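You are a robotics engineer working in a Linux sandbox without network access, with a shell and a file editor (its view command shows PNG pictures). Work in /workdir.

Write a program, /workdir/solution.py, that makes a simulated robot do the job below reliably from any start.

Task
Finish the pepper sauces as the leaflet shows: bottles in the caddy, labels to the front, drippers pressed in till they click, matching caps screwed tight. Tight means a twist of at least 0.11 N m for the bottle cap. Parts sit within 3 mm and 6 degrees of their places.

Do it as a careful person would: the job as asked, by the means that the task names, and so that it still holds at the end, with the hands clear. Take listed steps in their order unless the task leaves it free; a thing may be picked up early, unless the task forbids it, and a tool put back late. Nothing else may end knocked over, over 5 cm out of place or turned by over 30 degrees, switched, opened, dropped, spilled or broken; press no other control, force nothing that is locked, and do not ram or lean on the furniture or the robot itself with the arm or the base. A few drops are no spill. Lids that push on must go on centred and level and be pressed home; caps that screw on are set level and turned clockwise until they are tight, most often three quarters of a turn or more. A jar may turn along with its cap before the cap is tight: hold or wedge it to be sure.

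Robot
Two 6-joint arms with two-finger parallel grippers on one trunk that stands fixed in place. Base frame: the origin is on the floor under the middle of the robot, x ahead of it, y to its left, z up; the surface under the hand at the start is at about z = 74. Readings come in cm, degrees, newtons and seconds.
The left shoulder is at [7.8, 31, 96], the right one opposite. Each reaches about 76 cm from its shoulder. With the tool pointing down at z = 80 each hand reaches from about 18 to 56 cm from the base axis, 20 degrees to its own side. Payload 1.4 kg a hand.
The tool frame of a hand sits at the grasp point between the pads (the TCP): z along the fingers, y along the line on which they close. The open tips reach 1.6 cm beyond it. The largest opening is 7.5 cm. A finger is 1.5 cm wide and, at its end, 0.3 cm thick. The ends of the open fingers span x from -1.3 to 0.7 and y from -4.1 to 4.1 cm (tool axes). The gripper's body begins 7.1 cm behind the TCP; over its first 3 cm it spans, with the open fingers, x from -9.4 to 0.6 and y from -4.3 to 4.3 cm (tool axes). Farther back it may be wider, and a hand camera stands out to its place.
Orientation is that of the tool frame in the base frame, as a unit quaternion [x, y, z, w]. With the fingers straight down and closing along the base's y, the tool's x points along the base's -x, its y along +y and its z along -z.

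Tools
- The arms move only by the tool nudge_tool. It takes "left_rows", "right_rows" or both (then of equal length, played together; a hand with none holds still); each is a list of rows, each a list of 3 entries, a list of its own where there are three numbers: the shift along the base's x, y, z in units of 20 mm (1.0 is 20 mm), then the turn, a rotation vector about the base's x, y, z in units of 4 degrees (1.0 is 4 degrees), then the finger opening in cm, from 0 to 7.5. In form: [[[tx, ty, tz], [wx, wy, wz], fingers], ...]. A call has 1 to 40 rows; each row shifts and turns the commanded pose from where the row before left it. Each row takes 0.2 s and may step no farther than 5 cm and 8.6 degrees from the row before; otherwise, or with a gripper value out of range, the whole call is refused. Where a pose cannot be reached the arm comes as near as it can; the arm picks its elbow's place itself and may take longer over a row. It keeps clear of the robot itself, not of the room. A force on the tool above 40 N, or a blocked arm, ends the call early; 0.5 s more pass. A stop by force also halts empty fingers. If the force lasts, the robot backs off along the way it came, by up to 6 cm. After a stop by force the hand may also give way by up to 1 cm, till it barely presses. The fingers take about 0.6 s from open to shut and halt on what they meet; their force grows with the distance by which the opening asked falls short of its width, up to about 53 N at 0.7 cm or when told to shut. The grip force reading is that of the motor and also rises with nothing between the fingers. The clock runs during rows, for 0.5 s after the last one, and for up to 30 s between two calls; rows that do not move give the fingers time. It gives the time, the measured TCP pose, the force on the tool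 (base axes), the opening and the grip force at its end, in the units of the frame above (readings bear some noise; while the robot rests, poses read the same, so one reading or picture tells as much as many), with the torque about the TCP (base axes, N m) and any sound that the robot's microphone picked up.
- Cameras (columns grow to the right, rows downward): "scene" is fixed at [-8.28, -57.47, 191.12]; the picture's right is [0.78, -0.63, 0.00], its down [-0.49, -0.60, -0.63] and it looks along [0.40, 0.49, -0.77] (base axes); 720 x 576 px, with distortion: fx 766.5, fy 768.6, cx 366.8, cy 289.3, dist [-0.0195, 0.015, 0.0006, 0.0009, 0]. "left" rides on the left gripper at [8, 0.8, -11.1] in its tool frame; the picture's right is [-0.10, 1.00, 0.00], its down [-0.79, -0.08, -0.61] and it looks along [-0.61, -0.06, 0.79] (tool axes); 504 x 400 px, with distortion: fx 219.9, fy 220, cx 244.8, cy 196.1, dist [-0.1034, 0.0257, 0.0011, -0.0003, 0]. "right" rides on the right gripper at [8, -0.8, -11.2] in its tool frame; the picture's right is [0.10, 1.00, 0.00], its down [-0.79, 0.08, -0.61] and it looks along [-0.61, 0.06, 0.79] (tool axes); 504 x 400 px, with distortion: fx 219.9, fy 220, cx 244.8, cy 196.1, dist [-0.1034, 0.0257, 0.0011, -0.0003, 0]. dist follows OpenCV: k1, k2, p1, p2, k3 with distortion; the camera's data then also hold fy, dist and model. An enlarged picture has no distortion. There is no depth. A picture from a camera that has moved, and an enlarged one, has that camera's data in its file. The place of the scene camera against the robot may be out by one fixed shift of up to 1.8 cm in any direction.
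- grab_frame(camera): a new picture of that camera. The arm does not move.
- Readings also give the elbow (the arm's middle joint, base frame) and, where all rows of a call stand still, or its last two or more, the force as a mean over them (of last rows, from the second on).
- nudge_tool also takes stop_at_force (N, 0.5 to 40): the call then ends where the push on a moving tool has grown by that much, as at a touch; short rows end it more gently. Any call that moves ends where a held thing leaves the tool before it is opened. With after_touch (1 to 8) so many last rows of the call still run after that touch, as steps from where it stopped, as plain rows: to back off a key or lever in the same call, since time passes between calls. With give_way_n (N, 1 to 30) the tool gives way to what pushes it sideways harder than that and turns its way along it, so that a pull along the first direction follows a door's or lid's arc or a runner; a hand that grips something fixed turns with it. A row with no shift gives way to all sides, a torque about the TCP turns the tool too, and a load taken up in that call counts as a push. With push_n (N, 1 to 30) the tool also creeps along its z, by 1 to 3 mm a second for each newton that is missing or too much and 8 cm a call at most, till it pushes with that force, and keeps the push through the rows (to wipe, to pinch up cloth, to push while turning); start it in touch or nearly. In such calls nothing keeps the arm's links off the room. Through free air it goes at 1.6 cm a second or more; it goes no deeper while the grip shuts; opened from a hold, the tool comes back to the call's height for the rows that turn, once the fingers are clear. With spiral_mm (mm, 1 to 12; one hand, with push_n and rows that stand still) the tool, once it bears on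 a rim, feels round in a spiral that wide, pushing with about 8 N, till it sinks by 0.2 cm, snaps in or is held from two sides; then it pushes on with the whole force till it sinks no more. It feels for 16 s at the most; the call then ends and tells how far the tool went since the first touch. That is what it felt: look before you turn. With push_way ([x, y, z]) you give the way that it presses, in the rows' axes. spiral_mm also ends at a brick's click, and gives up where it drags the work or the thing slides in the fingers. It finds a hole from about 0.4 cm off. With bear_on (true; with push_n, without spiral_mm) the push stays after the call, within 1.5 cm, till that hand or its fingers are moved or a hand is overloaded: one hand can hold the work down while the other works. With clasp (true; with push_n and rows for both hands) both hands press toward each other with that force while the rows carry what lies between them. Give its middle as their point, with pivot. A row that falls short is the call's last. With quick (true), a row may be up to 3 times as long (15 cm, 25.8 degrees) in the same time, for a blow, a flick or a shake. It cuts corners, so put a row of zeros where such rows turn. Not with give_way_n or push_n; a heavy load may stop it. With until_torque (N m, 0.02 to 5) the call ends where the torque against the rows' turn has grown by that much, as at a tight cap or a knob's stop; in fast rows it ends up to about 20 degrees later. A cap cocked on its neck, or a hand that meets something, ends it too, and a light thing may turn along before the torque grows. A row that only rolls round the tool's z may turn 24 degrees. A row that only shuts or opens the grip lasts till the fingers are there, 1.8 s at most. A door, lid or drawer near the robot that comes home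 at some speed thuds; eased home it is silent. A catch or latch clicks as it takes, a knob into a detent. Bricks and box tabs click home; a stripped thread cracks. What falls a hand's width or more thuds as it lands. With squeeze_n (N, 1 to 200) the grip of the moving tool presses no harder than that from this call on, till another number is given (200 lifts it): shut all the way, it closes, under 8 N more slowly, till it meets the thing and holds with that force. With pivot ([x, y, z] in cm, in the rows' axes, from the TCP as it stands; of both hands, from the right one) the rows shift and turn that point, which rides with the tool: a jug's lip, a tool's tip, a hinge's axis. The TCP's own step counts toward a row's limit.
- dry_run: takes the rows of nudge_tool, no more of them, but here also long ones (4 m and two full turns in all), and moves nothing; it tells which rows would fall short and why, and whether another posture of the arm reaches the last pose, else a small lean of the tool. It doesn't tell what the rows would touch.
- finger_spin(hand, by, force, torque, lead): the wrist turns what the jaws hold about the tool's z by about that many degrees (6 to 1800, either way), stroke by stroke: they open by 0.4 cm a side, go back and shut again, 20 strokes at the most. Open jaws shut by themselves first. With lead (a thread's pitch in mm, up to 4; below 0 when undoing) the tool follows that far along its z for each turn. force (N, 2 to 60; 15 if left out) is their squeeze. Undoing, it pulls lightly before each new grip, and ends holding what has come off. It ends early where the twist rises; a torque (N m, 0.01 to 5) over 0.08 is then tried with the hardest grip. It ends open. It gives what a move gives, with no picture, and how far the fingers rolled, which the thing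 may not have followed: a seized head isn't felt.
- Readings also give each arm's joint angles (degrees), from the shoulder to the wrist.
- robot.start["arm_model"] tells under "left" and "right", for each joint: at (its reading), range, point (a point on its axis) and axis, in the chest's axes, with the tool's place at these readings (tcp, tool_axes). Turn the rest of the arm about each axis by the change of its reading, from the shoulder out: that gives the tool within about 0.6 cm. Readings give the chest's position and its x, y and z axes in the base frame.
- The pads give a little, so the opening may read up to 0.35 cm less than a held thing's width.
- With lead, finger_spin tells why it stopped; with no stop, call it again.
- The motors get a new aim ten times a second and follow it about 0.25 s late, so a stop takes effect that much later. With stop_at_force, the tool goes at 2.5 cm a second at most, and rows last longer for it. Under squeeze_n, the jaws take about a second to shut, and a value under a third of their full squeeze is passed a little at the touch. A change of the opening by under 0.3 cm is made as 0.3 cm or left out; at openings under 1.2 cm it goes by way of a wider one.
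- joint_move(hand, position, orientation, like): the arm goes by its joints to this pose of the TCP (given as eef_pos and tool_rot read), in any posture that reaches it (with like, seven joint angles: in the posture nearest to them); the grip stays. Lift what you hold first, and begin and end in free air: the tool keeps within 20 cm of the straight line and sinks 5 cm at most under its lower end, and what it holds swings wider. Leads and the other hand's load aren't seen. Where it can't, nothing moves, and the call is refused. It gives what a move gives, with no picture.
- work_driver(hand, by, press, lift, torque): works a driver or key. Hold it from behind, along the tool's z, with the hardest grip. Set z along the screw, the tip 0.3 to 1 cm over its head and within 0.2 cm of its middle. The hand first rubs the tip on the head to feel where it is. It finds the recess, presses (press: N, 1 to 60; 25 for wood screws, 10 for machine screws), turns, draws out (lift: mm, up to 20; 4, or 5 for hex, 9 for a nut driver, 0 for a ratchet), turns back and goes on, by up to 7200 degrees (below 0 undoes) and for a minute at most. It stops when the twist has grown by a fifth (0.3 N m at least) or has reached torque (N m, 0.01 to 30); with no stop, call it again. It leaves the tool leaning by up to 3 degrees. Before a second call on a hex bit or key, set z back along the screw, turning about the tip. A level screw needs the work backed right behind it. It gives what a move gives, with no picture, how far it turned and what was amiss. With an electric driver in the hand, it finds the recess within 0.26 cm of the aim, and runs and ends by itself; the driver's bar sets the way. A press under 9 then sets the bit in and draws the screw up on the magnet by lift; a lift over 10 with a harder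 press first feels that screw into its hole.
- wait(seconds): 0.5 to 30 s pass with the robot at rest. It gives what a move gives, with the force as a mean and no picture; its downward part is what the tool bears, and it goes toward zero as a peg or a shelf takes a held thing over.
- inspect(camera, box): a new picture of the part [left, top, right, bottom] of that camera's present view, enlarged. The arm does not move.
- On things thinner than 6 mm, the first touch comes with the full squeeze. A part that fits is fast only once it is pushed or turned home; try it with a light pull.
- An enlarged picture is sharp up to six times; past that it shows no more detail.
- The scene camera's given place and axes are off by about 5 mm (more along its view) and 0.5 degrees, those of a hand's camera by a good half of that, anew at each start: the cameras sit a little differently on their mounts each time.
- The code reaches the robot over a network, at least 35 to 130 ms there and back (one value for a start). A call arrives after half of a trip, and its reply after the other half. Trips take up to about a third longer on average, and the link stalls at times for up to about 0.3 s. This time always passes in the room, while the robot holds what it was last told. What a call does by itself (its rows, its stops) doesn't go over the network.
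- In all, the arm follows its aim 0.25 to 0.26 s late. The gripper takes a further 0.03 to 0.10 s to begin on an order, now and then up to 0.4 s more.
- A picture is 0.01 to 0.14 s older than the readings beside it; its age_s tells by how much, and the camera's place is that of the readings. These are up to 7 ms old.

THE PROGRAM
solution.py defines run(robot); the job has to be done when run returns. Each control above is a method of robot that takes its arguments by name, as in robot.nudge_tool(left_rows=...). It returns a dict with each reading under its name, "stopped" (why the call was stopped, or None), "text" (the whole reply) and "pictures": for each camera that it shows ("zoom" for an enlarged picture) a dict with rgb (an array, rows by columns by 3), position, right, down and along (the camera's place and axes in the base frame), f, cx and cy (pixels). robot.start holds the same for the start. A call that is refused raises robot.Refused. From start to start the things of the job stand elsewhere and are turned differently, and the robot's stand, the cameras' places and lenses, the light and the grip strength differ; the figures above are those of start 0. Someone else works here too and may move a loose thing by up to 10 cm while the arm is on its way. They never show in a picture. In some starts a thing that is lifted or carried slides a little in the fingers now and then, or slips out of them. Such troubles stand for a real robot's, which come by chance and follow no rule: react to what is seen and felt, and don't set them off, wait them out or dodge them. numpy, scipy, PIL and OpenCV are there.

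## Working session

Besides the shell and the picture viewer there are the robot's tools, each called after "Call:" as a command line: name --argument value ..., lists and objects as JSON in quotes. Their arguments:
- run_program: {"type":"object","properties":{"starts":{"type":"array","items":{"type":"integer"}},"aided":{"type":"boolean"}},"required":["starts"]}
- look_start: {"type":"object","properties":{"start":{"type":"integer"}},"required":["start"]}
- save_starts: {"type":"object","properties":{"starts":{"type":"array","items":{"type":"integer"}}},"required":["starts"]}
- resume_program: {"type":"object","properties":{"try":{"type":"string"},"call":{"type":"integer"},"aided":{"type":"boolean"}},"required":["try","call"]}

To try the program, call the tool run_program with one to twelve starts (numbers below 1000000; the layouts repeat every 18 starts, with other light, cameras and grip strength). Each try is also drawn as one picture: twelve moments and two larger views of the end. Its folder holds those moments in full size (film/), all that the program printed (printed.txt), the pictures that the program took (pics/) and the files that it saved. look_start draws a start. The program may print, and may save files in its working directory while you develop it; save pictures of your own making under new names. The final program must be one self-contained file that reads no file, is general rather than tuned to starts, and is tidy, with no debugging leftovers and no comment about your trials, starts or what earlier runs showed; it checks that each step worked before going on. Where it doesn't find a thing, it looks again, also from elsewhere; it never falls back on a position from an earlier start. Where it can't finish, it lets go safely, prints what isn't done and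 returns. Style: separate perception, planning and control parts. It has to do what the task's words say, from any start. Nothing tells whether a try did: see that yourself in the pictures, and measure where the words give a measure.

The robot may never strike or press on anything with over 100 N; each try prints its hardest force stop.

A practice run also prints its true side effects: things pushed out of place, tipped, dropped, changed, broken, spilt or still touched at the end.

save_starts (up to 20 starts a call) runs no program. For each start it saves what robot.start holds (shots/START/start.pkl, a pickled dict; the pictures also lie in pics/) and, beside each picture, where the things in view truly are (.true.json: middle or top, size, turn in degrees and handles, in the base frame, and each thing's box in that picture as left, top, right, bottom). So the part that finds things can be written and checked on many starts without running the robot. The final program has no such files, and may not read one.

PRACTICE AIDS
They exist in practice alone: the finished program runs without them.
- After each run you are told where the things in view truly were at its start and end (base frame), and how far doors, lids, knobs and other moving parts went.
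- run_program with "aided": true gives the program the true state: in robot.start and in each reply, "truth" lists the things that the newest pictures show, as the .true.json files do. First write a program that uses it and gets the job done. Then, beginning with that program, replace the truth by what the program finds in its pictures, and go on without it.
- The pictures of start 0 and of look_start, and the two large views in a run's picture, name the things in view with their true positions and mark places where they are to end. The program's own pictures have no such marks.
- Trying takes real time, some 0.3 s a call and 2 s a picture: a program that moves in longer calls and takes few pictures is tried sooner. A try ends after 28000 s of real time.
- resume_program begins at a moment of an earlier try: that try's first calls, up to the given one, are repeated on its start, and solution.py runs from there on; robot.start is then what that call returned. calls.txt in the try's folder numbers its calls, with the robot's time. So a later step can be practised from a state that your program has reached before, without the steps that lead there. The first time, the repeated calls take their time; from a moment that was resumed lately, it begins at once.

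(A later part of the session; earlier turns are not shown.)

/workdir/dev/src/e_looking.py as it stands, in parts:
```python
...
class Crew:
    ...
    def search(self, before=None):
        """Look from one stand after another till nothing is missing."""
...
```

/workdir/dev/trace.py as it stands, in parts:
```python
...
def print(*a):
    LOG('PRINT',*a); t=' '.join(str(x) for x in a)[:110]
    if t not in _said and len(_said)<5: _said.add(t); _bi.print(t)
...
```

```bash
cd /workdir; awk -F'[][ ]' '$2>=335 && $2<=385' runs/027_start110/log.txt | cut -c1-200; echo ...;  awk -F'[][ ]' '$2>=490 && $2<=565' runs/027_start110/log.txt | cut -c1-200
```

```text
[336 607]   v123 close yellow bottle  True sh 0.71 n 296 moved [-0.14  0.02  0.14] turn [-0.4  0.9 -0.1] tilt 0.6 local [ 0.02 -0.03  0.99]
[336 608]   v124 close dripper  True sh 0.92 n 161 moved [-0.   -0.01  0.02] turn [ 0.1 -0.3  0.1] tilt 0.3 local [ 0.   -0.01 11.82]
[336 608] set_cap green
[336 608]     grasp 1.2 right [ 38.5 -35.1  76.3] h0 t20
[336 608] pick right green cap 
[337 613]     travel r [ 36.1 -35.1  82.9] h0 t20 miss [ 0.28 -0.04  0.01]
[338 613]   v125 examine r green cap r3.0 sc 0.76 sh 0.97 n 165 at [ 38.55 -36.05  73.78] moved [ 0.02 -0.99 -0.26] yaw 0.1 tilt 0.4 err [-1.2 -2.9 -0.  -0.2 -0.9  0.4]
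[340 616]   v126 examine r green cap r0.6 sc 0.93 sh 0.96 n 263 at [ 38.56 -36.01  73.91] moved [ 0.01 -0.05  0.05] yaw 0.1 tilt 0.5 err [-1.1 -2.9  0.  -0.2 -0.9  0.5]
[346 621]   v127 close green cap  True sh 0.97 n 304 moved [-0.02  0.16 -0.02] turn [-0.3  0.4 -0. ] tilt 0.4 local [ 38.54 -35.82  73.93]
[348 624]     grip (0, 25) -> 2.90 at [ 38.5 -35.7  76.3] h0 t20
[349 625]   v128 close green cap held True sh 0.96 n 190 moved [ 0.02  0.14 -0.  ] turn [ 0.3  0.  -0.2] tilt 0.4 local [0.8  0.01 2.26]
[351 628]   v129 close green cap held True sh 0.98 n 196 moved [0.05 0.01 0.04] turn [ 0.   0.  -0.3] tilt 0.2 local [0.78 0.   2.27]
[351 628] align right green bottle   
[352 637]     travel r [36.8  4.5 92.7] h50 t20 miss [ 0.19  0.09 -0.06]
[353 638]   v130 examine r caddy r3.0 sc 0.98 sh 0.88 n 217 at [40.92 -1.39 74.04] moved [-0.06  0.26 -0.01] yaw 123.9 tilt 1.1 err [-0.9 -2.9  0.1 -0.2 -0.9  0.5]
[353 638]     read_faces [0.   8.51]
[355 641]   v131 close green cap held True sh 0.99 n 144 moved [ 0.01  0.01 -0.01] turn [-0.  0.  0.] tilt 0.2 local [0.77 0.   2.29]
[355 641]   v132 close green bottle  True sh 0.73 n 186 moved [-0.02 -0.04  0.01] turn [-0.3  1.2  0.2] tilt 1.2 local [7.48 0.04 1.01]
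[355 641]     see_neck [ 0.32 -0.04  2.74]
[359 646]   v133 close green cap held True sh 0.97 n 146 moved [-0.  0. -0.] turn [ 0.  0. -0.] tilt 1.8 local [0.77 0.01 2.29]
[359 646]   v134 close green bottle  True sh 0.76 n 182 moved [ 0.1  -0.12  0.01] turn [-0.1  0.3 -0.1] tilt 1.5 local [7.32 0.02 1.02]
[359 646]     see_neck [ 0.32 -0.12  2.31]
[366 655]   v135 close green cap held True sh 0.99 n 162 moved [-0.01 -0.01  0.  ] turn [-0.   0.1 -0.1] tilt 1.8 local [0.78 0.   2.29]
[366 655]   v136 close green bottle  True sh 0.72 n 170 moved [-0.08  0.06 -0.  ] turn [ 0.3  0.1 -0.5] tilt 1.6 local [7.42 0.05 1.02]
[366 655]     see_neck [ 0.13 -0.21  1.34]
[368 658]     lower [37.32  4.77 90.29] force [-2.8 -4.2  2.8]
[369 660]     lower [37.29  4.78 90.25] force [-1.7 -2.4  4. ]
[370 662]     lower [37.34  4.81 90.17] force [-3.3 -3.6  5.1]
[371 663]   v137 close green cap held True sh 0.98 n 165 moved [-0.05 -0.06  0.01] turn [-1.8  1.7 -0.1] tilt 4.7 local [0.85 0.01 2.25]
[371 663]   v138 close green bottle  True sh 0.76 n 159 moved [ 0.06  0.08 -0.03] turn [ 0.5 -0.5 -0.7] tilt 1.2 local [ 7.45 -0.04  0.99]
[371 663]     see_neck [ 0.1 -0.2  1. ]
[371 663] PRINT Starting over: the green cap did not go over the neck
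[371 663] RECOVER the green cap did not go over the neck ['attempt:1907', 'set_cap:1828']
[374 669] set_cap green
[374 669] align right green bottle   
[375 670]     travel r [37.1  4.6 92.7] h49 t22 miss [0.13 0.01 0.62]
[376 672]   v139 examine r caddy r3.0 sc 0.99 sh 0.87 n 211 at [41.04 -1.49 74.03] moved [ 0.06 -0.04 -0.01] yaw 123.8 tilt 1.0 err [-1.  -2.9  0.1 -0.2 -0.9  0.5]
[376 672]     read_faces [0.   8.97]
[378 674]   v140 close green cap held True sh 0.98 n 133 moved [-0.01 -0.01 -0.  ] turn [-0.7  0.6 -0. ] tilt 1.4 local [0.86 0.01 2.25]
[378 675]   v141 close green bottle  True sh 0.75 n 197 moved [-0.05  0.04  0.02] turn [-0.1  1.  -0.7] tilt 1.0 local [7.56 0.02 1.02]
[378 675]     see_neck [ 0.21 -0.34  2.89]
[381 678]   v142 close green cap held True sh 0.99 n 146 moved [-0.01 -0.01  0.01] turn [ 0.  0. -0.] tilt 1.4 local [0.87 0.01 2.24]
[381 678]   v143 close green bottle  True sh 0.74 n 180 moved [-0.06  0.04 -0.  ] turn [ 0.1  0.4 -0.1] tilt 1.3 local [7.63 0.05 1.02]
[381 678]     see_neck [ 0.18 -0.31  2.08]
[385 683]   v144 close green cap held True sh 0.98 n 152 moved [-0.01 -0.01  0.01] turn [-0.1  0.  -0.1] tilt 1.4 local [0.88 0.   2.22]
[385 683]   v145 close green bottle  True sh 0.69 n 163 moved [ 0.03 -0.    0.  ] turn [-0.1  0.2 -0. ] tilt 1.5 local [7.61 0.03 1.02]
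[385 683]     see_neck [ 0.16 -0.02  1.55]
...
[490 867]     settle missed [-0.05  0.08  0.11] [-0.87 -0.11  0.02]
[491 869]     lower [37.95  5.83 90.39] force [-0.4 -1.6 -0.1]
[492 871]     lower [38.    5.86 89.77] force [-0.5 -1.3  0.9]
[493 873]     lower [38.03  5.86 89.74] force [-0.7 -1.2  1.7]
[494 873]   v173 close green cap held True sh 0.96 n 156 moved [-0.15 -0.17  0.02] turn [-5.2  4.5  0.2] tilt 7.6 local [1.23 0.01 1.99]
[494 874]   v174 close green bottle  True sh 0.61 n 125 moved [-0.06 -0.16 -0.02] turn [0.1 0.1 1. ] tilt 1.1 local [ 8.05 -0.97  0.99]
[494 874]     see_neck [ 0.04 -0.11  0.59]
[494 874] PRINT Starting over: the green cap did not go over the neck
[494 874] RECOVER the green cap did not go over the neck ['attempt:1907', 'set_cap:1828']
[498 883] set_cap green
[498 883] align right green bottle   
[499 885]     travel r [37.7  5.6 92.6] h51 t34 miss [ 0.29 -0.16  0.59]
[500 886]   v175 examine r caddy r3.0 sc 0.99 sh 0.88 n 99 at [41.13 -1.48 74.09] moved [-0.02  0.02  0.02] yaw 122.9 tilt 0.9 err [-1.3 -2.8  0.1 -0.2 -0.9  0.4]
[500 886]     read_faces [0.   9.98]
[503 890]   v176 close green cap held True sh 1.00 n 124 moved [ 0.02  0.01 -0.01] turn [ 0.2 -0.2  0.1] tilt 0.5 local [1.21 0.   2.01]
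[503 891]   v177 close green bottle  True sh 0.63 n 164 moved [ 0.04  0.07 -0.01] turn [-0.  -0.1  0.1] tilt 0.1 local [ 7.54 -0.08  0.99]
[503 891]     see_neck [ 0.11 -0.34  2.67]
[505 893]   v178 close green cap held True sh 0.98 n 128 moved [-0.01 -0.    0.  ] turn [ 0. -0. -0.] tilt 0.1 local [1.21 0.   2.01]
[505 893]   v179 close green bottle  True sh 0.55 n 125 moved [0.45 0.84 0.01] turn [ 0.2  0.2 -0.1] tilt 0.2 local [ 8.   -0.91  1.  ]
[505 893]     see_neck [-0.31  0.67  2.2 ]
[516 915]     settle missed [-0.21 -0.4  -0.65] [ 0.79 -1.64 -0.54]
[517 915]   v180 close green cap held True sh 0.98 n 126 moved [ 0.   -0.02  0.03] turn [-0.1 -0.4  0. ] tilt 1.5 local [ 1.21 -0.01  1.97]
[517 915]   v181 close green bottle  True sh 0.63 n 142 moved [0.61 0.89 0.01] turn [-0.2  0.3 -0.8] tilt 0.4 local [ 8.42 -1.9   1.01]
[517 915]     see_neck [-0.14  0.51  2.09]
[528 942]     settle missed [ 0.   -0.07 -0.59] [-0.01 -0.37 -0.51]
[529 944]     lower [38.53  7.   91.13] force [-2.4 -3.6 13.2]
[530 946]     lower [38.85  7.34 91.12] force [-1.5 -4.1 13.5]
[531 947]   v182 close green cap held True sh 0.98 n 115 moved [-0.19 -0.18  0.1 ] turn [-5.2  5.5  0.1] tilt 7.7 local [1.37 0.02 1.75]
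[531 947]   v183 close green bottle  False sh 0.44 n 102 moved [ 0.72  1.23 -0.01] turn [ 0.1  0.4 -0.1] tilt 0.8 local [ 8.42 -1.9   1.01]
[531 947] PRINT Starting over: the caddy is not where it was
[531 947] RECOVER the caddy is not where it was ['attempt:1907', 'set_cap:1827', 'align:1787', 'see_neck:1795']
[535 957] find_again caddy
[537 958]   v184 examine r caddy r8.0 sc 0.71 sh 0.48 n 103 at [36.69 -2.73 74.58] moved [-4.61 -0.73  0.58] yaw 37.2 tilt 0.4 err [-1.2 -2.9  0.1 -0.2 -0.9  0.4]
[538 960]   v185 examine r caddy r0.6 sc 0.65 sh 0.62 n 121 at [37.52 -2.55 73.93] moved [ 0.82  0.18 -0.64] yaw 42.4 tilt 2.1 err [-1.2 -2.9  0.1 -0.2 -0.9  0.4]
[539 967]     travel r [ 27. -30. 102.] h0 t6 miss [0.43 0.47 1.58]
[540 968]     travel l [ 27.  30. 102.] h0 t6 miss [-0.08  0.03 -0.06]
[542 970]   v186 examine l caddy r8.0 sc 0.98 sh 0.90 n 171 at [39.99  0.02 72.96] moved [ 2.37 -3.64 -1.04] yaw 121.3 tilt 0.9 err [-0.4  6.6 -0.4  0.2  0.5 -0.7]
[543 971]   v187 examine l caddy r0.6 sc 0.99 sh 0.93 n 343 at [39.93  0.14 73.08] moved [-0.07  0.12  0.12] yaw 121.4 tilt 1.2 err [-0.4  6.6 -0.4  0.2  0.5 -0.7]
[543 971]     read_faces [0. 0.]
[543 971] set_cap red
[543 972] put_down right 
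[544 978]     travel r [ 43.4 -35.1  78.7] h2 t42 miss [ 1.23 -0.23  1.09]
[545 980]   v188 close green cap held True sh 0.50 n 105 moved [ 0.55  0.   -0.47] turn [-0.3 -9.6 -0.3] tilt 6.1 local [ 1.31 -0.    2.49]
[551 995]     grip (5.2,) -> 5.21 at [ 43.  -35.3  75.9] h2 t32
[552 997]     grasp 2.0 right [ 56.9 -24.9  76.3] h-0 t30
[552 997] pick right red cap 
[553 999]     travel r [ 53.4 -24.9  82.4] h-0 t30 miss [-0.04  0.06 -0.14]
[554 1000]   v189 examine r red cap r3.0 sc 1.00 sh 0.96 n 152 at [ 57.04 -25.53  73.54] moved [ 0.18 -0.65 -0.45] yaw -0.0 tilt 0.6 err [-1.2 -2.9  0.1 -0.2 -0.9  0.4]
[560 1005]   v190 examine r red cap r0.6 sc 1.00 sh 0.95 n 247 at [ 57.   -25.57  73.9 ] moved [-0.08 -0.1   0.11] yaw -0.1 tilt 0.5 err [-1.  -3.1  0.2 -0.2 -0.9  0.6]
[564 1008]   v191 close red cap  True sh 0.90 n 276 moved [-0.08 -0.14  0.04] turn [-0.1 -0.1  0. ] tilt 0.1 local [ 56.94 -25.67  74.  ]
```

```bash
cd /workdir; cat > dev/al.py <<'EOF'
import sys,re
for d in sys.argv[1:]:
    L=open(d+'/log.txt').read().split('\n'); cur=None; step=''
    for i,l in enumerate(L):
        m=re.search(r'\] (set_cap|set_dripper) (\w+)',l)
        if m: step=m.group(1)[4:7]+' '+m.group(2)[0]
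        if '] align' in l: cur=dict(h=d[-3:]+' %s %s %s'%(l.split()[0][1:],step,l.split()[3][0]),s=[],t='',f='',sh=[])
        elif cur is not None:
            if 'travel' in l: cur['t']=re.search(r'h-?\d+ t\d+',l).group(0)
            if 'close' in l and 'bottle' in l: cur['sh'].append(re.search(r'sh (\S+)',l).group(1)[1:])
            if 'lower' in l: cur['f']=l.split()[-1].strip('[]')
            if 'settle missed' in l: cur['s'].append('M')
            if 'see_neck' in l: cur['s'].append(re.sub(' +',' ',l[l.index('see_neck')+9:]))
            if len([s for s in cur['s'] if s!='M'])==4 or 'RECOVER' in l:
                bad='PRINT' in L[i+1] or 'RECOVER' in l
                print(cur['h'],cur['t'],''.join(cur['s'][-4:] if 'M' in cur['s'][-3:] else cur['s'][-2:]),'F',cur['f'],''.join(cur['sh']),'BAD' if bad else ''); cur=None
EOF
python3 dev/al.py runs/027_start1* | grep " cap "
```

```text
108 389 cap g r h38 t20 [0.14 0.06 2.27][-0.1 0.05 1.64]M[0.39 0.22 1.2 ] F 1.7 .77.80.74.66 BAD
108 422 cap g r h36 t20 [-0.18 0.23 1.78]M[0.1 0.06 1.71][-0.07 -0.01 -0.55] F 0.9 .78.78.73.85 
108 596 cap y r h34 t20 [0.17 0.08 1.49][-0.03 0.01 -0.58] F 3.2 .74.73.70.71 
108 803 cap r r h35 t40 [-0.15 0.09 1.32][-0.03 0.01 -0.64] F 2.6 .72.71.66.68 
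110 351 cap g r h50 t20 [ 0.13 -0.21 1.34][ 0.1 -0.2 1. ] F 5.1 .73.76.72.76 BAD
110 374 cap g r h49 t22 [ 0.16 -0.02 1.55][ 0.22 -0.22 1.1 ] F  .75.74.69.65 BAD
110 394 cap g r h49 t23 [ 0.17 -0.17 1.34][ 0.07 -0.13 0.86] F 4.6 .73.77.69.63 BAD
110 413 cap g r h50 t22 M[-0.21 0.56 1.38]M[-0.23 0.67 1.43] F -0.9 .60.60.56.57 BAD
110 451 cap g r h49 t26 M[-0.3 0.89 1.53]M[ 0.04 -0.11 0.59] F 1.7 .54.53.52.61 BAD
110 498 cap g r h51 t34 M[-0.14 0.51 2.09]M1795'] F 13.5 .63.55.63.44 BAD
110 569 cap r r h31 t30 [-0.08 -0.03 1.63][-0.01 0.01 -0.63] F 0.5 .71.64.64.64 
110 775 cap y r h34 t40 [-0.05 0.11 1.14][-0. -0.09 -0.56] F 1.8 .72.73.68.78 Traceback (most recent call last):
  File "/workdir/dev/al.py", line 9, in <module>
    if 'travel' in l: cur['t']=re.search(r'h-?\d+ t\d+',l).group(0)
                               ^^^^^^^^^^^^^^^^^^^^^^^^^^^^^^^^^
AttributeError: 'NoneType' object has no attribute 'group'
```

```bash
cd /workdir; python3 dev/al.py runs/027_start1* | grep " dri "
```

```text
108 236 dri g r h51 t18 [0.01 0.13 1.7 ][-0.04 -0. 0.27] F 1.3 .86.81.82.82 
108 284 dri y r h39 t12 [0.09 0.08 1.43][0.21 0.11 1.39] F  .86.81.80.77 BAD
108 301 dri y r h38 t13 [ 0.02 -0.01 1.81]M[-0.49 0.08 1.09][-0.04 -0. 0.24] F 3.4 .86.78.83.82 
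108 353 dri r r h39 t13 [-0.06 0. 1.47][ 0.01 -0.02 0.22] F 3.6 .90.87.87.88 
109 433 dri r r h14 t1 [-0.02 0. 1.05][-0.01 0. 0.12] F 3.8 .79.82.86.86 
109 482 dri y r h137 t0 [-0.11 0.09 0.98][ 0.01 -0.01 0.17] F 2.6 .84.92.88.88 
109 517 dri g r h46 t30 [0.02 0.03 1.41][-0.03 -0.02 1.06] F 2.9 .83.75.74.78 BAD
109 535 dri g r h44 t29 [0.06 0.04 1.23][ 0.01 -0.01 1.14] F  .78.76.77.75 BAD
109 563 dri g r h44 t30 [-0. 0.19 1.39][0.04 0.06 1.1 ] F  .81.81.79.76 BAD
109 582 dri g r h44 t30 [0.01 0.07 1.23][-0.01 0.04 1.11] F 3.8 .79.79.77.75 BAD
109 611 dri g r h44 t30 [0.08 0.06 1.43][ 0.01 -0.02 1.14] F 3.4 .83.77.79.77 BAD
109 638 dri g r h44 t30 [0.03 0.04 1.14][0.02 0.04 1.13] F 3.5 .81.79.75.74 BAD
109 664 dri g r h44 t30 [0.13 0.09 1.31][0.09 0.06 1.14] F 4.7 .80.76.76.75 BAD
109 682 dri g r h44 t30 [-0.01 -0.01 1.28][0.03 0.15 1.09] F 4.2 .81.79.78.75 BAD
109 707 dri g r h44 t30 [0.1 0.02 1.62]M[0.1 0.09 1.18][0.09 0.08 1.13] F 4.7 .81.74.77.76 BAD
109 731 dri g r h44 t30 [0.13 0.12 1.51][0.04 0.04 1.12] F 3.4 .82.76.77.77 BAD
109 749 dri g r h44 t30 [ 0.04 -0.01 1.19][0.13 0.03 1.12] F 4.3 .81.82.75.75 BAD
109 771 dri g r h44 t30 [0.03 0.12 1.49][-0.08 0. 1.12] F 2.3 .83.76.79.76 BAD
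110 219 dri g l h-42 t14 [ 0.06 -0.05 1.49][ 0.07 -0.01 0.28] F 2.8 .91.89.87.77 
110 267 dri r r h31 t13 [-0.11 -0.12 1.03][0.01 0. 0.19] F 2.9 .92.85.86.85 
110 313 dri y r h32 t12 [-0.08 0.09 1.35][-0.03 -0.02 0.21] F 0.4 .91.84.83.83 Traceback (most recent call last):
  File "/workdir/dev/al.py", line 9, in <module>
    if 'travel' in l: cur['t']=re.search(r'h-?\d+ t\d+',l).group(0)
                               ^^^^^^^^^^^^^^^^^^^^^^^^^^^^^^^^^
AttributeError: 'NoneType' object has no attribute 'group'
```

```bash
cd /workdir; sed -i "s/if 'travel' in l:/if '     travel' in l:/" dev/al.py; python3 dev/al.py runs/027_start11[1-9] | sort -k3,3 -s; awk -F'[][ ]' '$2>=505 && $2<=533' runs/027_start109/log.txt | cut -c1-200
```

```text
111 329 cap r r h33 t9 [ 0.08 -0.05 1.07][-0.01 -0. -0.48] F 0.6 .86.80.74.71 
111 511 cap g r h44 t30 [-0.04 -0.11 1.45][-0.27 -0.13 -0.85] F 1.7 .63.49.55.54 
111 681 cap y r h28 t30 [ 0.1 -0.2 1.31][ 0. 0.04 -0.59] F 2.9 .62.58.64.62 
112 315 cap r r h53 t0 [ 0.12 -0.1 1.47][-0.17 0.14 -0.3 ] F  .83.76.73.74 
112 470 cap g r h53 t20 [0.21 0.09 1.45][0.11 0.12 0.95] F 3.7 .75.76.69.69 BAD
112 489 cap g r h51 t19 [0.11 0.16 1.31][ 0.09 0.36 -1.09] F 2.1 .75.74.66.64 
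112 666 cap y r h54 t30 [-0.22 -0.5 2.21]M[-0.25 -0.12 0.97][ 0.03 0.04 -0.52] F 2.9 .76.75.65.73 
117 370 cap y r h2 t10 [0.16 0.05 1.13][ 0.35 0.04 -0.9 ] F 1.6 .76.77.68.59 
117 531 cap g r h47 t10 [0.09 0.13 1.26][ 0.1 0.04 -0.79] F -0.2 .83.81.77.67 
117 761 cap r r h18 t30 [0.35 0.04 2.01]1795'] F  .62.59.44 BAD
117 782 cap r r h18 t30 [ 0.18 -0.14 1.48][ 0.25 0.01 -0.7 ] F 0.7 .64.55.55.49 
118 503 cap y r h40 t21 [0.06 0.08 1.19][ 0.03 0.21 -0.73] F 0.9 .77.79.76.60 
118 677 cap g r h71 t31 [0.02 0.39 2.02][0.06 0.14 1.52]M[0.03 0.45 1.39] F 2.9 .51.61.64.65 BAD
118 710 cap g r h86 t33 [0.21 0.91 2.85]M[ 0.04 -0.02 1.7 ] F  .53.52 BAD
118 759 cap g l h-17 t11 [0.11 0.01 1.46][-0.03 -0.02 -0.56] F  .76.73.74.65 
118 919 cap r r h41 t30 [0.13 0.11 1.35][-0.01 0. -0.65] F 2.3 .83.81.82.94 
119 336 cap y r h27 t10 [0.06 0.03 1.48][-0.19 -0.02 -0.6 ] F 2.7 .76.78.79.60 
119 539 cap g r h43 t11 [0.04 0.18 1.2 ][0.02 0.05 0.52] F  .78.81.74.68 BAD
119 558 cap g r h42 t12 [0.1 0.3 2.23]M[-0.15 -0.16 1.39][ 0.03 0.11 -0.77] F  .79.80.63.68 
119 746 cap r r h26 t31 [0.08 0.31 1.25][-0.02 0. -0.63] F  .76.65.69.70 
111 213 dri g l h-33 t19 [-0.12 0.14 1.11][0.02 0. 0.25] F 5.2 .89.85.84.83 
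111 253 dri y r h42 t19 [0.09 0.01 1.05][-0.04 0.06 0.32] F 4.9 .84.82.84.85 
111 295 dri r r h30 t12 [0.13 0.04 1.47][ 0.04 -0.01 0.13] F 4.5 .85.85.86.80 
112 190 dri g r h54 t13 [0.02 0.06 1.11][-0.06 -0.21 0.48] F 3.2 .88.84.85.77 
112 237 dri r r h51 t0 [ 0.12 -0.13 1.4 ][-0.03 0.01 0.22] F 5.2 .87.86.88.89 
112 283 dri y r h-38 t1 [-0.05 -0.09 1.23][ 0.01 -0.01 0.18] F 4.5 .84.87.87.85 
113 290 dri r r h-47 t1 [-0.05 0.18 1.1 ][ 0.01 -0.03 0.2 ] F 3.7 .87.88.90.89 
113 339 dri y r h-64 t1 [-0.05 0.01 1.44][0.04 0. 0.1 ] F 2.2 .83.83.84.86 
113 395 dri g l h-34 t13 [0.01 0.03 1.08][-0.05 0.03 0.25] F 1.1 .87.82.86.88 
113 430 dri g l h-47 t14 M[-0.09 0.25 1.82]M1795'] F 13.9 .93.60.56.38 BAD
113 473 dri g l h-36 t37 [0.06 0.12 1.82][0.01 0.04 1.13]M[-0.11 0.17 0.45] F 3.9 .87.84.81.90 
113 516 dri g l h-32 t33 M[-0.31 0.57 0.68]M[ 0.84 -1.14 0.3 ] F 3.9 .89.57.59.66 BAD
113 559 dri g l h-33 t62 1795'] F  .44 BAD
113 575 dri g l h-38 t62 [-0.16 -0.36 1.17][-0.47 1.52 -0.09] F 6.6 .64.63.61.51 BAD
113 600 dri g l h-37 t67 [0.09 0.33 1.12][-0.24 -0.57 0.58] F 4.6 .82.66.62.68 BAD
113 623 dri g l h-37 t64 [-0.66 0.78 -1.04][ 0.33 -0.25 -2.23] F 1.9 .63.63.73.68 BAD
113 660 dri g l h-37 t84  F   BAD
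113 670 dri g l h-39 t84  F   BAD
113 680 dri g l h-39 t84  F   BAD
113 690 dri g l h-39 t84  F   BAD
117 225 dri r r h16 t0 [-0. 0.02 1.34][0.02 0.03 0.1 ] F 2.2 .89.87.87.92 
117 277 dri y r h1 t0 [0.04 0.09 1.45][0. 0.01 0.32] F -0.4 .81.79.82.81 
117 332 dri g r h-43 t0 [0.15 0.05 1.64][-0.02 0.01 0.22] F 2.6 .87.86.87.89 
118 198 dri r r h44 t0 [0.12 0.01 1.6 ][0.01 0.04 0.12] F 1.5 .88.87.87.87 
118 244 dri g r h42 t19 [0.01 0.07 1.55][0.02 0.03 1.48] F 0.2 .89.83.86.85 BAD
118 261 dri g r h46 t22 [-0.05 0.08 1.51][-0.01 -0.09 0.33] F 2.1 .89.87.85.81 
118 292 dri g r h46 t22 [ 0.31 -0.39 3.23]M[0.54 3.71 3.95]1795'] F  .89.47.41 BAD
118 315 dri g r h26 t47 [-0.05 0.1 1.43][0.06 0.22 1.07] F 3.7 .79.78.83.67 BAD
118 333 dri g r h25 t42 [-0.16 0.08 1.45][ 0.18 -0.08 1.16] F 3.5 .81.74.82.72 BAD
118 362 dri g r h25 t43 [0.01 0.04 2.01][-0.08 0.21 1.36]M[ 0.04 -0.11 1.16] F  .75.78.72.70 BAD
118 400 dri y r h40 t42 [0.08 0.13 1.31][0.08 0.07 0.84] F 5.4 .83.78.77.73 BAD
118 420 dri y r h41 t42 [0.05 0.04 1.53][ 0.04 -0. 0.26] F 4.5 .84.78.78.74 
118 461 dri g l h-35 t25 [-0.02 0.05 1.35][-0.15 0.03 0.4 ] F 2.5 .81.82.78.79 
119 223 dri r r h27 t1 [0.09 0.18 1.53][-0.01 -0.03 0.24] F 2.3 .81.86.85.77 
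119 268 dri y r h27 t1 [0.05 0.08 1.43][-0.01 0.02 0.2 ] F 0.6 .86.87.87.84 
119 303 dri g r h44 t13 [0.03 0.16 1.13][-0.03 0.01 0.23] F 3.2 .90.87.85.89 
[505 976]   v189 examine r dripper rest r3.0 sc 0.93 sh 0.98 n 111 at [ 36.39 -31.38  74.01] moved [-0.21 -0.72  0.03] yaw 81.1 tilt 1.0 err [ 2.2 -0.1 -0.5  0.2 -0.5  0.2]
[507 978]   v190 examine r dripper rest r0.6 sc 0.96 sh 0.98 n 127 at [ 36.37 -31.51  73.95] moved [-0.06 -0.26 -0.06] yaw 81.0 tilt 0.6 err [ 2.3 -0.1 -0.4  0.2 -0.3  0.2]
[508 979]   v191 close dripper  True sh 0.86 n 219 moved [0.09 0.19 0.15] turn [-0.7  0.5  0. ] tilt 0.8 local [-4.8  -0.06  1.75]
[511 981]   v192 close dripper  True sh 0.83 n 221 moved [-0.01  0.09  0.03] turn [-0.5  0.1  0. ] tilt 1.4 local [-4.7  -0.04  1.78]
[513 983]   v193 close dripper  True sh 0.80 n 211 moved [-0.01 -0.02 -0.02] turn [-0.2  0.1  0. ] tilt 1.6 local [-4.73 -0.03  1.76]
[514 985]     grip (0, 30) -> 1.82 at [ 35.8 -35.6  77.7] h-84 t31
[515 986]   v194 close dripper held True sh 0.79 n 154 moved [0.18 0.06 0.04] turn [-0.3  0.3  0.1] tilt 1.9 local [0.49 0.03 1.88]
[517 989]   v195 close dripper held True sh 0.80 n 154 moved [ 0.01  0.03 -0.04] turn [ 0.2 -0.   0. ] tilt 1.8 local [0.49 0.04 1.89]
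[517 989] align right green bottle   
[519 997]     travel r [42.7  1.  92.1] h46 t30 miss [ 0.05 -0.09 -0.  ]
[520 998]   v196 examine r caddy r3.0 sc 0.98 sh 0.97 n 182 at [43.31 -5.86 74.48] moved [0.06 0.21 0.33] yaw 89.6 tilt 1.0 err [ 2.3 -0.2 -0.4  0.2 -0.3  0.2]
[520 998]     read_faces [ 0. 17.]
[522 1001]   v197 close dripper held True sh 0.84 n 87 moved [ 0.02  0.01 -0.02] turn [-0.2  0.  -0. ] tilt 0.2 local [0.48 0.03 1.91]
[522 1001]   v198 close green bottle  True sh 0.83 n 194 moved [ 0.4   0.12 -0.52] turn [ 0.3  0.4 -0.4] tilt 0.5 local [ 7.62 -0.4   0.48]
[522 1001]     see_neck [-0.2   0.05  3.08]
[525 1005]   v199 close dripper held True sh 0.84 n 98 moved [-0.01 -0.01  0.01] turn [-0.1  0.2  0. ] tilt 1.1 local [0.49 0.03 1.9 ]
[525 1005]   v200 close green bottle  True sh 0.75 n 201 moved [ 0.05 -0.06 -0.  ] turn [ 0.   0.2 -0. ] tilt 0.7 local [ 7.56 -0.45  0.48]
[525 1005]     see_neck [0.02 0.05 1.67]
[528 1009]   v201 close dripper held True sh 0.83 n 99 moved [-0.01 -0.02  0.01] turn [ 0.1 -0.1 -0. ] tilt 1.0 local [0.5  0.03 1.88]
[528 1009]   v202 close green bottle  True sh 0.74 n 204 moved [ 0.07 -0.01 -0.03] turn [-0.1 -0.   0.2] tilt 0.6 local [ 7.55 -0.52  0.45]
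[528 1009]     see_neck [0.02 0.03 1.41]
[529 1011]     lower [43.6   1.28 89.61] force [-1.1 -0.5  1.8]
[530 1013]     lower [43.61  1.29 89.57] force [-3.8 -2.9  4.4]
[531 1015]     lower [43.69  1.33 89.58] force [-3.5 -3.   2.9]
[532 1016]   v203 close dripper held True sh 0.81 n 101 moved [ 0.01 -0.    0.  ] turn [ 0.  -0.3 -0. ] tilt 1.0 local [0.5  0.03 1.87]
[532 1016]   v204 close green bottle  True sh 0.78 n 212 moved [-0.08 -0.   -0.06] turn [-0.3  0.6 -0. ] tilt 1.2 local [ 7.55 -0.44  0.4 ]
[532 1016]     see_neck [-0.03 -0.02  1.06]
[532 1016] PRINT Starting over: the dripper did not find the neck
[532 1016] RECOVER the dripper did not find the neck ['attempt:1907', 'set_dripper:1806']
```

```bash
cd /workdir; cat dev/mos.py dev/off.py; cd runs/027_start109; ls v*.jpg | tr '\n' ' ' | cut -c1-900; ls pics | wc -l; ls pics | tail -3; python3 /workdir/dev/mos.py /tmp/m.png 2 760 v0203.jpg v0204.jpg
```

```text
import sys,numpy as np
from PIL import Image
out=sys.argv[1];cols=int(sys.argv[2]);W=int(sys.argv[3]);fs=sys.argv[4:]
ims=[Image.open(f).convert('RGB') for f in fs]
Hh=int(W*0.8)
rows=(len(ims)+cols-1)//cols
m=Image.new('RGB',(W*cols,Hh*rows))
for i,im in enumerate(ims):
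    s=min(W/im.width,Hh/im.height)
    m.paste(im.resize((int(im.width*s),int(im.height*s)),Image.LANCZOS),((i%cols)*W,(i//cols)*Hh))
m.save(out)
import glob,pickle,sys,re
exec(''.join(open(f).read() for f in sorted(glob.glob('/workdir/dev/src/*.py'))))
from PIL import Image
np.set_printoptions(precision=2,suppress=True,linewidth=200)
def load(p):
    k=pickle.load(open(p,'rb'))
    if k['rgb'].ndim<3: k['rgb']=cv2.imdecode(k['rgb'],-1); k['blind']=cv2.imdecode(k['blind'],-1)
    v=View(dict(rgb=k['rgb'],f=k['f'],cx=k['centre'][0],cy=k['centre'][1]),k['frame'],k.get('wood',USUAL_WOOD)); v.blind=k['blind']
    if 'shape' in k:
        nm=lambda n:globals()[[x for x in n if x.isupper()][0]]
        k['shape']=nm(k['shape']); k['others']=[(nm(n),f) for n,f in k['others']]
    return v,k
def draw(view,shape,frame,others=()):
    im=view.rgb.copy()
    for p in view.project(apply(frame,visible_edges(view,shape,frame,others)[0])): cv2.circle(im,(int(round(p[0])),int(round(p[1]))),0,(0,255,255),-1)
    return im
v0058.jpg v0059.jpg v0060.jpg v0061.jpg v0062.jpg v0063.jpg v0064.jpg v0065.jpg v0066.jpg v0067.jpg v0071.jpg v0072.jpg v0073.jpg v0074.jpg v0075.jpg v0076.jpg v0077.jpg v0078.jpg v0079.jpg v0080.jpg v0081.jpg v0082.jpg v0083.jpg v0084.jpg v0085.jpg v0086.jpg v0087.jpg v0088.jpg v0089.jpg v0090.jpg v0091.jpg v0092.jpg v0093.jpg v0094.jpg v0095.jpg v0096.jpg v0097.jpg v0098.jpg v0099.jpg v0100.jpg v0101.jpg v0102.jpg v0103.jpg v0104.jpg v0105.jpg v0106.jpg v0107.jpg v0108.jpg v0109.jpg v0110.jpg v0111.jpg v0112.jpg v0113.jpg v0114.jpg v0115.jpg v0116.jpg v0117.jpg v0118.jpg v0119.jpg v0120.jpg v0195.jpg v0196.jpg v0197.jpg v0198.jpg v0199.jpg v0200.jpg v0201.jpg v0202.jpg v0203.jpg v0204.jpg v0205.jpg v0206.jpg v0207.jpg v0208.jpg v0209.jpg v0210.jpg v0211.jpg v0212.jpg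 v0213.jpg v0214.jpg v0215.jpg v0216.jpg v0217.jpg v0218.jpg v0219.jpg v0220.jpg v0221.jpg v0222.jpg v0223.jpg v0224.jpg 
550
889_zoom.png
890_zoom.json
890_zoom.png
```

View /tmp/m.png

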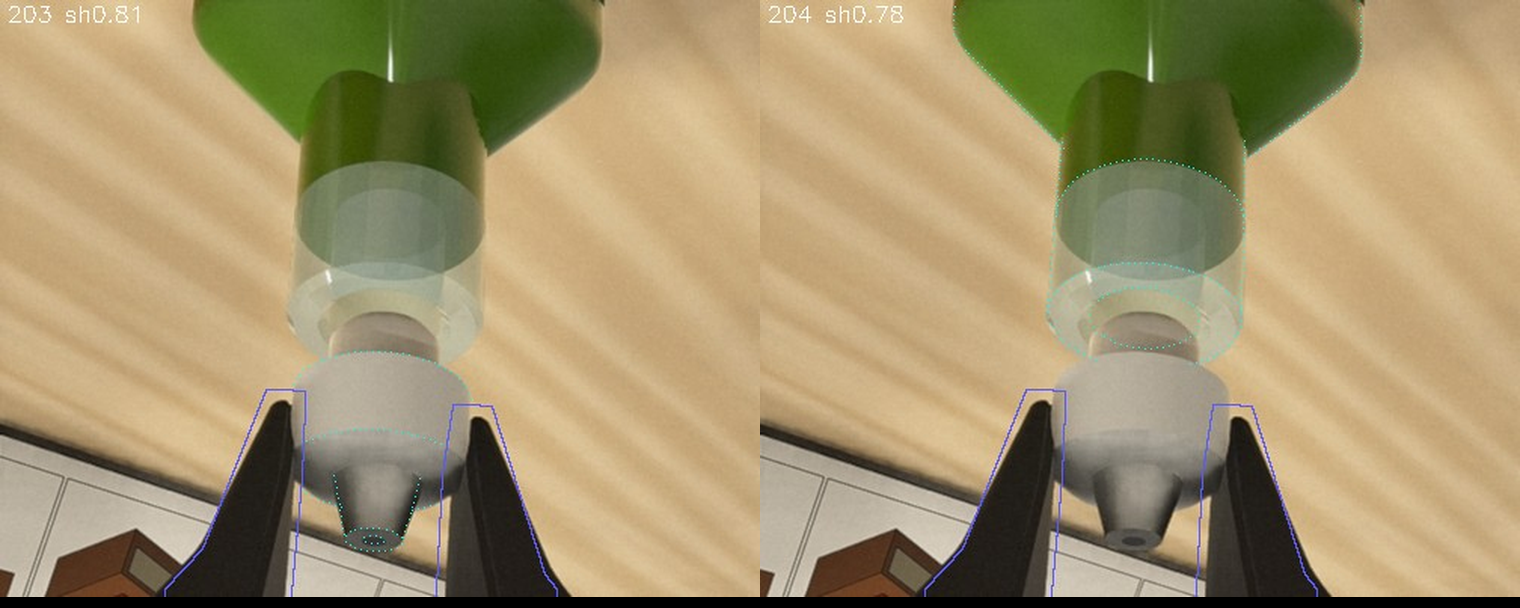

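```bash
cd /workdir; cat > dev/dr.py <<'EOF'
import sys,re,numpy as np
for d in sys.argv[1:]:
    L=open(d+'/log.txt').read().split('\n'); rows=[]
    for i,l in enumerate(L):
        if 'grip (0, 30) -> 1.' in l:
            h,t=map(float,re.search(r'h(-?\d+) t(\d+)',l).groups())
            v=[x for x in L[i-6:i] if 'close dripper' in x]
            e=[x for x in L[i-9:i] if 'examine' in x and 'rest' in x]
            if not v or not e: continue
            yaw=float(re.search(r'yaw (\S+)',e[-1]).group(1))
            o=[]
            for x in v:
                p=np.array(re.search(r'local \[(.*)\]',x).group(1).split(),float); p[0]-=5*round(p[0]/5); p[2]-=1.6
                a=np.radians(h-yaw); f=np.array([np.cos(a),np.sin(a)])
                o.append('%5.2f %5.2f %5.2f sh%s'%(p[:2]@f,f[0]*p[1]-f[1]*p[0],p[2],re.search(r'sh (\S+)',x).group(1)[1:]))
            print('t%02.0f'%t,d[-3:],' | '.join(o),' held',re.search(r'moved (\[.*?\])',L[i+1]).group(1),re.search(r'local (\[.*?\])',L[i+1]).group(1))
EOF
python3 dev/dr.py runs/027_start1* | sort
```

```text
t00 113  0.08  0.02 -0.10 sh.92 |  0.25  0.07 -0.10 sh.92 |  0.29  0.15 -0.13 sh.92  held [-0.14 -0.04 -0.03] [0.04 0.05 2.  ]
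t00 117  0.16  0.05 -0.22 sh.92 |  0.19  0.13 -0.25 sh.92 |  0.09  0.07 -0.31 sh.92  held [ 0.16 -0.19 -0.  ] [0.03 0.05 2.02]
t00 118  0.08  0.02 -0.10 sh.91 |  0.20  0.09 -0.05 sh.93 |  0.22  0.12 -0.09 sh.93  held [ 0.19 -0.13  0.01] [0.08 0.04 1.98]
t00 119  0.06  0.03 -0.08 sh.91 |  0.02  0.06 -0.07 sh.93 |  0.00 -0.01 -0.05 sh.92  held [ 0.1  -0.08 -0.04] [0.12 0.05 2.  ]
t01 109  0.08  0.04 -0.21 sh.90 |  0.08  0.03 -0.20 sh.92 |  0.03  0.13 -0.22 sh.92  held [ 0.22  0.08 -0.03] [-0.03  0.04  2.05]
t01 109  0.11  0.02 -0.06 sh.91 |  0.14  0.03 -0.02 sh.92 |  0.13  0.06 -0.10 sh.93  held [-0.03  0.02  0.02] [0.06 0.05 2.  ]
t01 112  0.10  0.04 -0.20 sh.91 |  0.13  0.08 -0.17 sh.92 | -0.03 -0.18 -0.17 sh.92  held [ 0.44 -0.18  0.  ] [0.05 0.03 1.99]
t01 113  0.07 -0.02 -0.21 sh.92 |  0.07  0.05 -0.19 sh.91 | -0.01  0.06 -0.25 sh.92  held [ 0.21 -0.04  0.01] [0.16 0.05 2.  ]
t01 117  0.08  0.02 -0.10 sh.92 |  0.27  0.08 -0.08 sh.92 |  0.34 -0.01 -0.15 sh.91  held [ 0.08  0.01 -0.07] [-0.17  0.05  2.03]
t01 117  0.19  0.05 -0.32 sh.92 |  0.16  0.10 -0.36 sh.93 |  0.13 -0.04 -0.45 sh.92  held [ 0.3  -0.14 -0.02] [-0.05  0.05  2.01]
t01 119  0.06  0.03 -0.13 sh.90 |  0.05  0.05 -0.09 sh.92 |  0.22 -0.02 -0.11 sh.92  held [ 0.06 -0.02 -0.04] [0.06 0.05 2.02]
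t03 112  0.20  0.02 -0.26 sh.92 |  0.25  0.01 -0.21 sh.93 |  0.29 -0.14 -0.21 sh.93  held [0.31 0.02 0.02] [-0.08  0.03  2.03]
t12 108  0.08  0.02 -0.10 sh.88 |  0.08 -0.01 -0.05 sh.92 |  0.07 -0.00 -0.05 sh.91  held [-0.03 -0.02  0.07] [0.23 0.03 2.01]
t12 110  0.05  0.01 -0.02 sh.86 |  0.10  0.07 -0.03 sh.90 | -0.01  0.09 -0.03 sh.88  held [0.06 0.05 0.02] [0.3  0.03 2.  ]
t12 110  0.09  0.03 -0.10 sh.88 |  0.07  0.01 -0.05 sh.90 |  0.10  0.01 -0.05 sh.91  held [-0.07  0.    0.01] [0.31 0.03 1.99]
t12 111  0.11  0.01 -0.09 sh.89 |  0.15  0.05 -0.09 sh.89 |  0.11  0.01 -0.11 sh.89  held [ 0.02 -0.08  0.06] [0.23 0.04 1.97]
t13 108  0.16  0.03 -0.11 sh.88 |  0.20  0.03 -0.10 sh.92 |  0.22  0.02 -0.12 sh.92  held [-0.02  0.1   0.08] [0.2  0.03 2.01]
t13 110  0.02  0.01 -0.04 sh.88 |  0.10 -0.13 -0.04 sh.90 |  0.35 -0.16 -0.13 sh.90  held [ 0.53 -0.37  0.07] [ 0.2  -0.03  2.04]
t13 113  0.06  0.01 -0.09 sh.86 |  0.08 -0.07 -0.15 sh.89 |  0.05 -0.05 -0.16 sh.88  held [ 0.16 -0.19  0.18] [ 0.11 -0.02  2.03]
t13 119  0.05 -0.01 -0.08 sh.86 |  0.10  0.04 -0.02 sh.91 |  0.12 -0.01 -0.02 sh.90  held [-0.07  0.06  0.07] [0.26 0.05 1.96]
t14 112  0.04  0.03 -0.01 sh.85 |  0.04  0.05 -0.01 sh.91 |  0.06  0.20 -0.01 sh.89  held [0.16 0.02 0.  ] [0.13 0.04 2.01]
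t18 108 -0.04  0.05  0.06 sh.89 | -0.11  0.09  0.13 sh.91 | -0.10  0.12  0.08 sh.90  held [ 0.06 -0.02  0.04] [0.32 0.03 2.01]
t19 111  0.03  0.01 -0.06 sh.89 |  0.01  0.00  0.01 sh.92 |  0.01  0.05 -0.04 sh.90  held [-0.01 -0.06 -0.  ] [ 0.44 -0.04  1.99]
t19 111 -0.03  0.05  0.05 sh.90 | -0.13  0.10  0.05 sh.90 | -0.13  0.08  0.10 sh.90  held [-0.01 -0.02  0.03] [0.35 0.04 1.97]
t19 118  0.10  0.03 -0.06 sh.91 |  0.08  0.06 -0.04 sh.90 |  0.13  0.03 -0.05 sh.88  held [0.25 0.11 0.04] [0.27 0.04 2.  ]
t25 118  0.02 -0.01 -0.01 sh.89 |  0.03 -0.21 -0.01 sh.84 |  0.09 -0.29 -0.03 sh.76  held [-0.03  0.01  0.06] [ 0.51 -0.1   1.9 ]
t31 109 -0.18  0.11  0.15 sh.86 | -0.28  0.12  0.18 sh.83 | -0.25  0.10  0.16 sh.80  held [0.18 0.06 0.04] [0.49 0.03 1.88]
```

```bash
cd /workdir; awk -F'[][ ]' '$2>=412 && $2<=431' runs/027_start113/log.txt | cut -c1-200;  awk -F'[][ ]' '$2>=274 && $2<=297' runs/027_start118/log.txt | cut -c1-200; grep -h -B1 -A1 "heard" runs/027_start111/log.txt | cut -c1-220 | head -20
```

```text
[413 799]   v136 close dripper held True sh 0.88 n 122 moved [ 0.01 -0.    0.02] turn [-0.3 -0.4  0. ] tilt 1.3 local [ 0.07 -0.03  2.08]
[413 799]   v137 close green bottle  True sh 0.82 n 237 moved [ 0.09 -0.09  0.16] turn [ 0.1 -0.4 -0.3] tilt 0.7 local [ 7.05 -0.12  1.04]
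[413 799]     see_neck [0.11 0.08 1.56]
[418 806]   v138 close dripper held True sh 0.86 n 127 moved [-0.01  0.    0.01] turn [-0.1  0.1  0. ] tilt 1.5 local [ 0.08 -0.03  2.07]
[418 806]   v139 close green bottle  True sh 0.86 n 237 moved [ 0.01 -0.04  0.04] turn [-0.2 -0.1  0.2] tilt 0.9 local [ 7.01 -0.13  1.08]
[418 806]     see_neck [0.01 0.03 1.08]
[420 810]     lower [42.56 -0.66 89.28] force [-3.2  3.5 -1.7]
[421 812]     lower [42.55 -0.66 89.19] force [-1.5  1.1  1.2]
[422 814]     lower [42.54 -0.63 88.77] force [-1.5  0.2  1.1]
[423 815]   v140 close dripper held True sh 0.86 n 146 moved [-0.    0.01  0.01] turn [-0.1  0.  -0. ] tilt 0.9 local [ 0.08 -0.02  2.06]
[423 815]   v141 close green bottle  True sh 0.88 n 215 moved [-0.08  0.1  -0.18] turn [-0.3  0.   0.1] tilt 1.1 local [ 7.12 -0.07  0.9 ]
[423 815]     see_neck [-0.05  0.03  0.25]
[424 820]     reply stopped in row 14 (left hand): the force on the tool changed by as muc [] force [-1.2 -0.5  2.8] width 1.83
[425 827]     reply stopped in row 20 (left hand): the force on the tool changed by as muc [] force [-1.2  0.4  3.4] width 1.83
[426 835]     reply stopped in row 25 (left hand): the force on the tool changed by as muc [] force [-0.2  1.1  3.3] width 1.84
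[427 846] PRINT Starting over: the dripper did not click
[427 846] RECOVER the dripper did not click ['attempt:1907', 'set_dripper:1813']
[430 852] set_dripper green
[430 852] align left green bottle   
[431 854]     travel l [42.6 -0.5 91.8] h-47 t14 miss [0.13 0.09 0.19]
[279 523]   v119 close dripper held True sh 0.85 n 115 moved [-0.03 -0.04  0.06] turn [ 0.7 -1.  -0. ] tilt 2.1 local [0.28 0.02 1.9 ]
[279 523]   v120 close green bottle  True sh 0.85 n 251 moved [ 0.11 -0.06 -0.06] turn [ 0.1 -0.1  0.6] tilt 1.0 local [7.73 0.01 0.78]
[279 523]     see_neck [-0.05  0.08  1.51]
[281 526]     lower [42.44  6.25 90.18] force [-1.8 -1.3  0. ]
[282 528]     lower [42.42  6.2  89.84] force [-0.4 -0.3  0.6]
[283 529]     lower [42.39  6.17 89.58] force [-0.8 -0.2  1. ]
[284 530]     lower [42.28  6.15 89.09] force [-2.3 -2.2 -1.8]
[285 532]     lower [42.32  6.18 89.02] force [-3.1 -2.8  2.1]
[286 533]   v121 close dripper held True sh 0.80 n 127 moved [ 0.02  0.04 -0.06] turn [-0.8  1.1 -0. ] tilt 0.4 local [0.26 0.04 1.98]
[286 533]   v122 close green bottle  True sh 0.81 n 212 moved [-0.03 -0.01 -0.1 ] turn [-0.2  0.   0.5] tilt 0.8 local [7.71 0.03 0.68]
[286 533]     see_neck [-0.01 -0.09  0.33]
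[287 539]     reply stopped in row 15 (right hand): the force on the tool changed by as mu [] force [-1.2 -2.   2.8] width 1.86
[288 546]     reply stopped in row 20 (right hand): the force on the tool changed by as mu [] force [-1.7 -2.3  3.4] width 1.86
[290 570] PRINT Starting over: the dripper did not click
[290 570] RECOVER the dripper did not click ['attempt:1907', 'set_dripper:1813']
[292 575] set_dripper green
[292 575] align right green bottle   
[293 579]     travel r [42.4  6.2 92. ] h46 t22 miss [-0.23 -0.07  0.02]
[294 581]   v123 examine r caddy r3.0 sc 0.98 sh 0.99 n 253 at [38.55  0.49 74.15] moved [-0.12  0.31 -0.09] yaw 55.2 tilt 0.2 err [-1.5 -0.4  0.9 -0.4 -0.4  0.2]
[294 581]     read_faces [0. 5.]
[296 584]   v124 close dripper held True sh 0.74 n 79 moved [-0.5  -0.43  0.59] turn [-11.1  13.3  -0.1] tilt 17.2 local [0.66 0.02 1.19]
[296 584]   v125 close green bottle  True sh 0.89 n 242 moved [-0.17  0.24 -0.12] turn [ 0.4 -0.4  1.2] tilt 0.6 local [7.6  0.28 0.88]
[296 584]     see_neck [ 0.31 -0.39  3.23]
[229 400]     see_neck [0.02 0.   0.25]
[230 405]     reply stopped in row 11 (left hand): the force on the tool changed by as muc ['heard: snap'] force [-2.4  1.4  0.1] width 1.85
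[232 407]     grip (3.6,) -> 3.64 at [38.6 11.9 88.7] h-33 t17
--
[274 473]     see_neck [-0.04  0.06  0.32]
[275 478]     reply stopped in row 15 (right hand): the force on the tool changed by as mu ['heard: snap'] force [0.5 1.  2.5] width 1.82
[277 481]     grip (3.6,) -> 3.61 at [40.8  4.6 88.9] h45 t21
--
[312 536]     see_neck [ 0.04 -0.01  0.13]
[313 542]     reply stopped in row 14 (right hand): the force on the tool changed by as mu ['heard: snap'] force [-0.8  0.7  2.2] width 1.86
[315 544]     grip (3.6,) -> 3.56 at [42.2 -2.9 88.8] h29 t13
```

```bash
cd /workdir/runs/027_start110; python3 /workdir/dev/mos.py /tmp/m.png 3 520 v0132.jpg v0136.jpg v0138.jpg v0177.jpg v0179.jpg v0181.jpg
```

```text
(no output)
```

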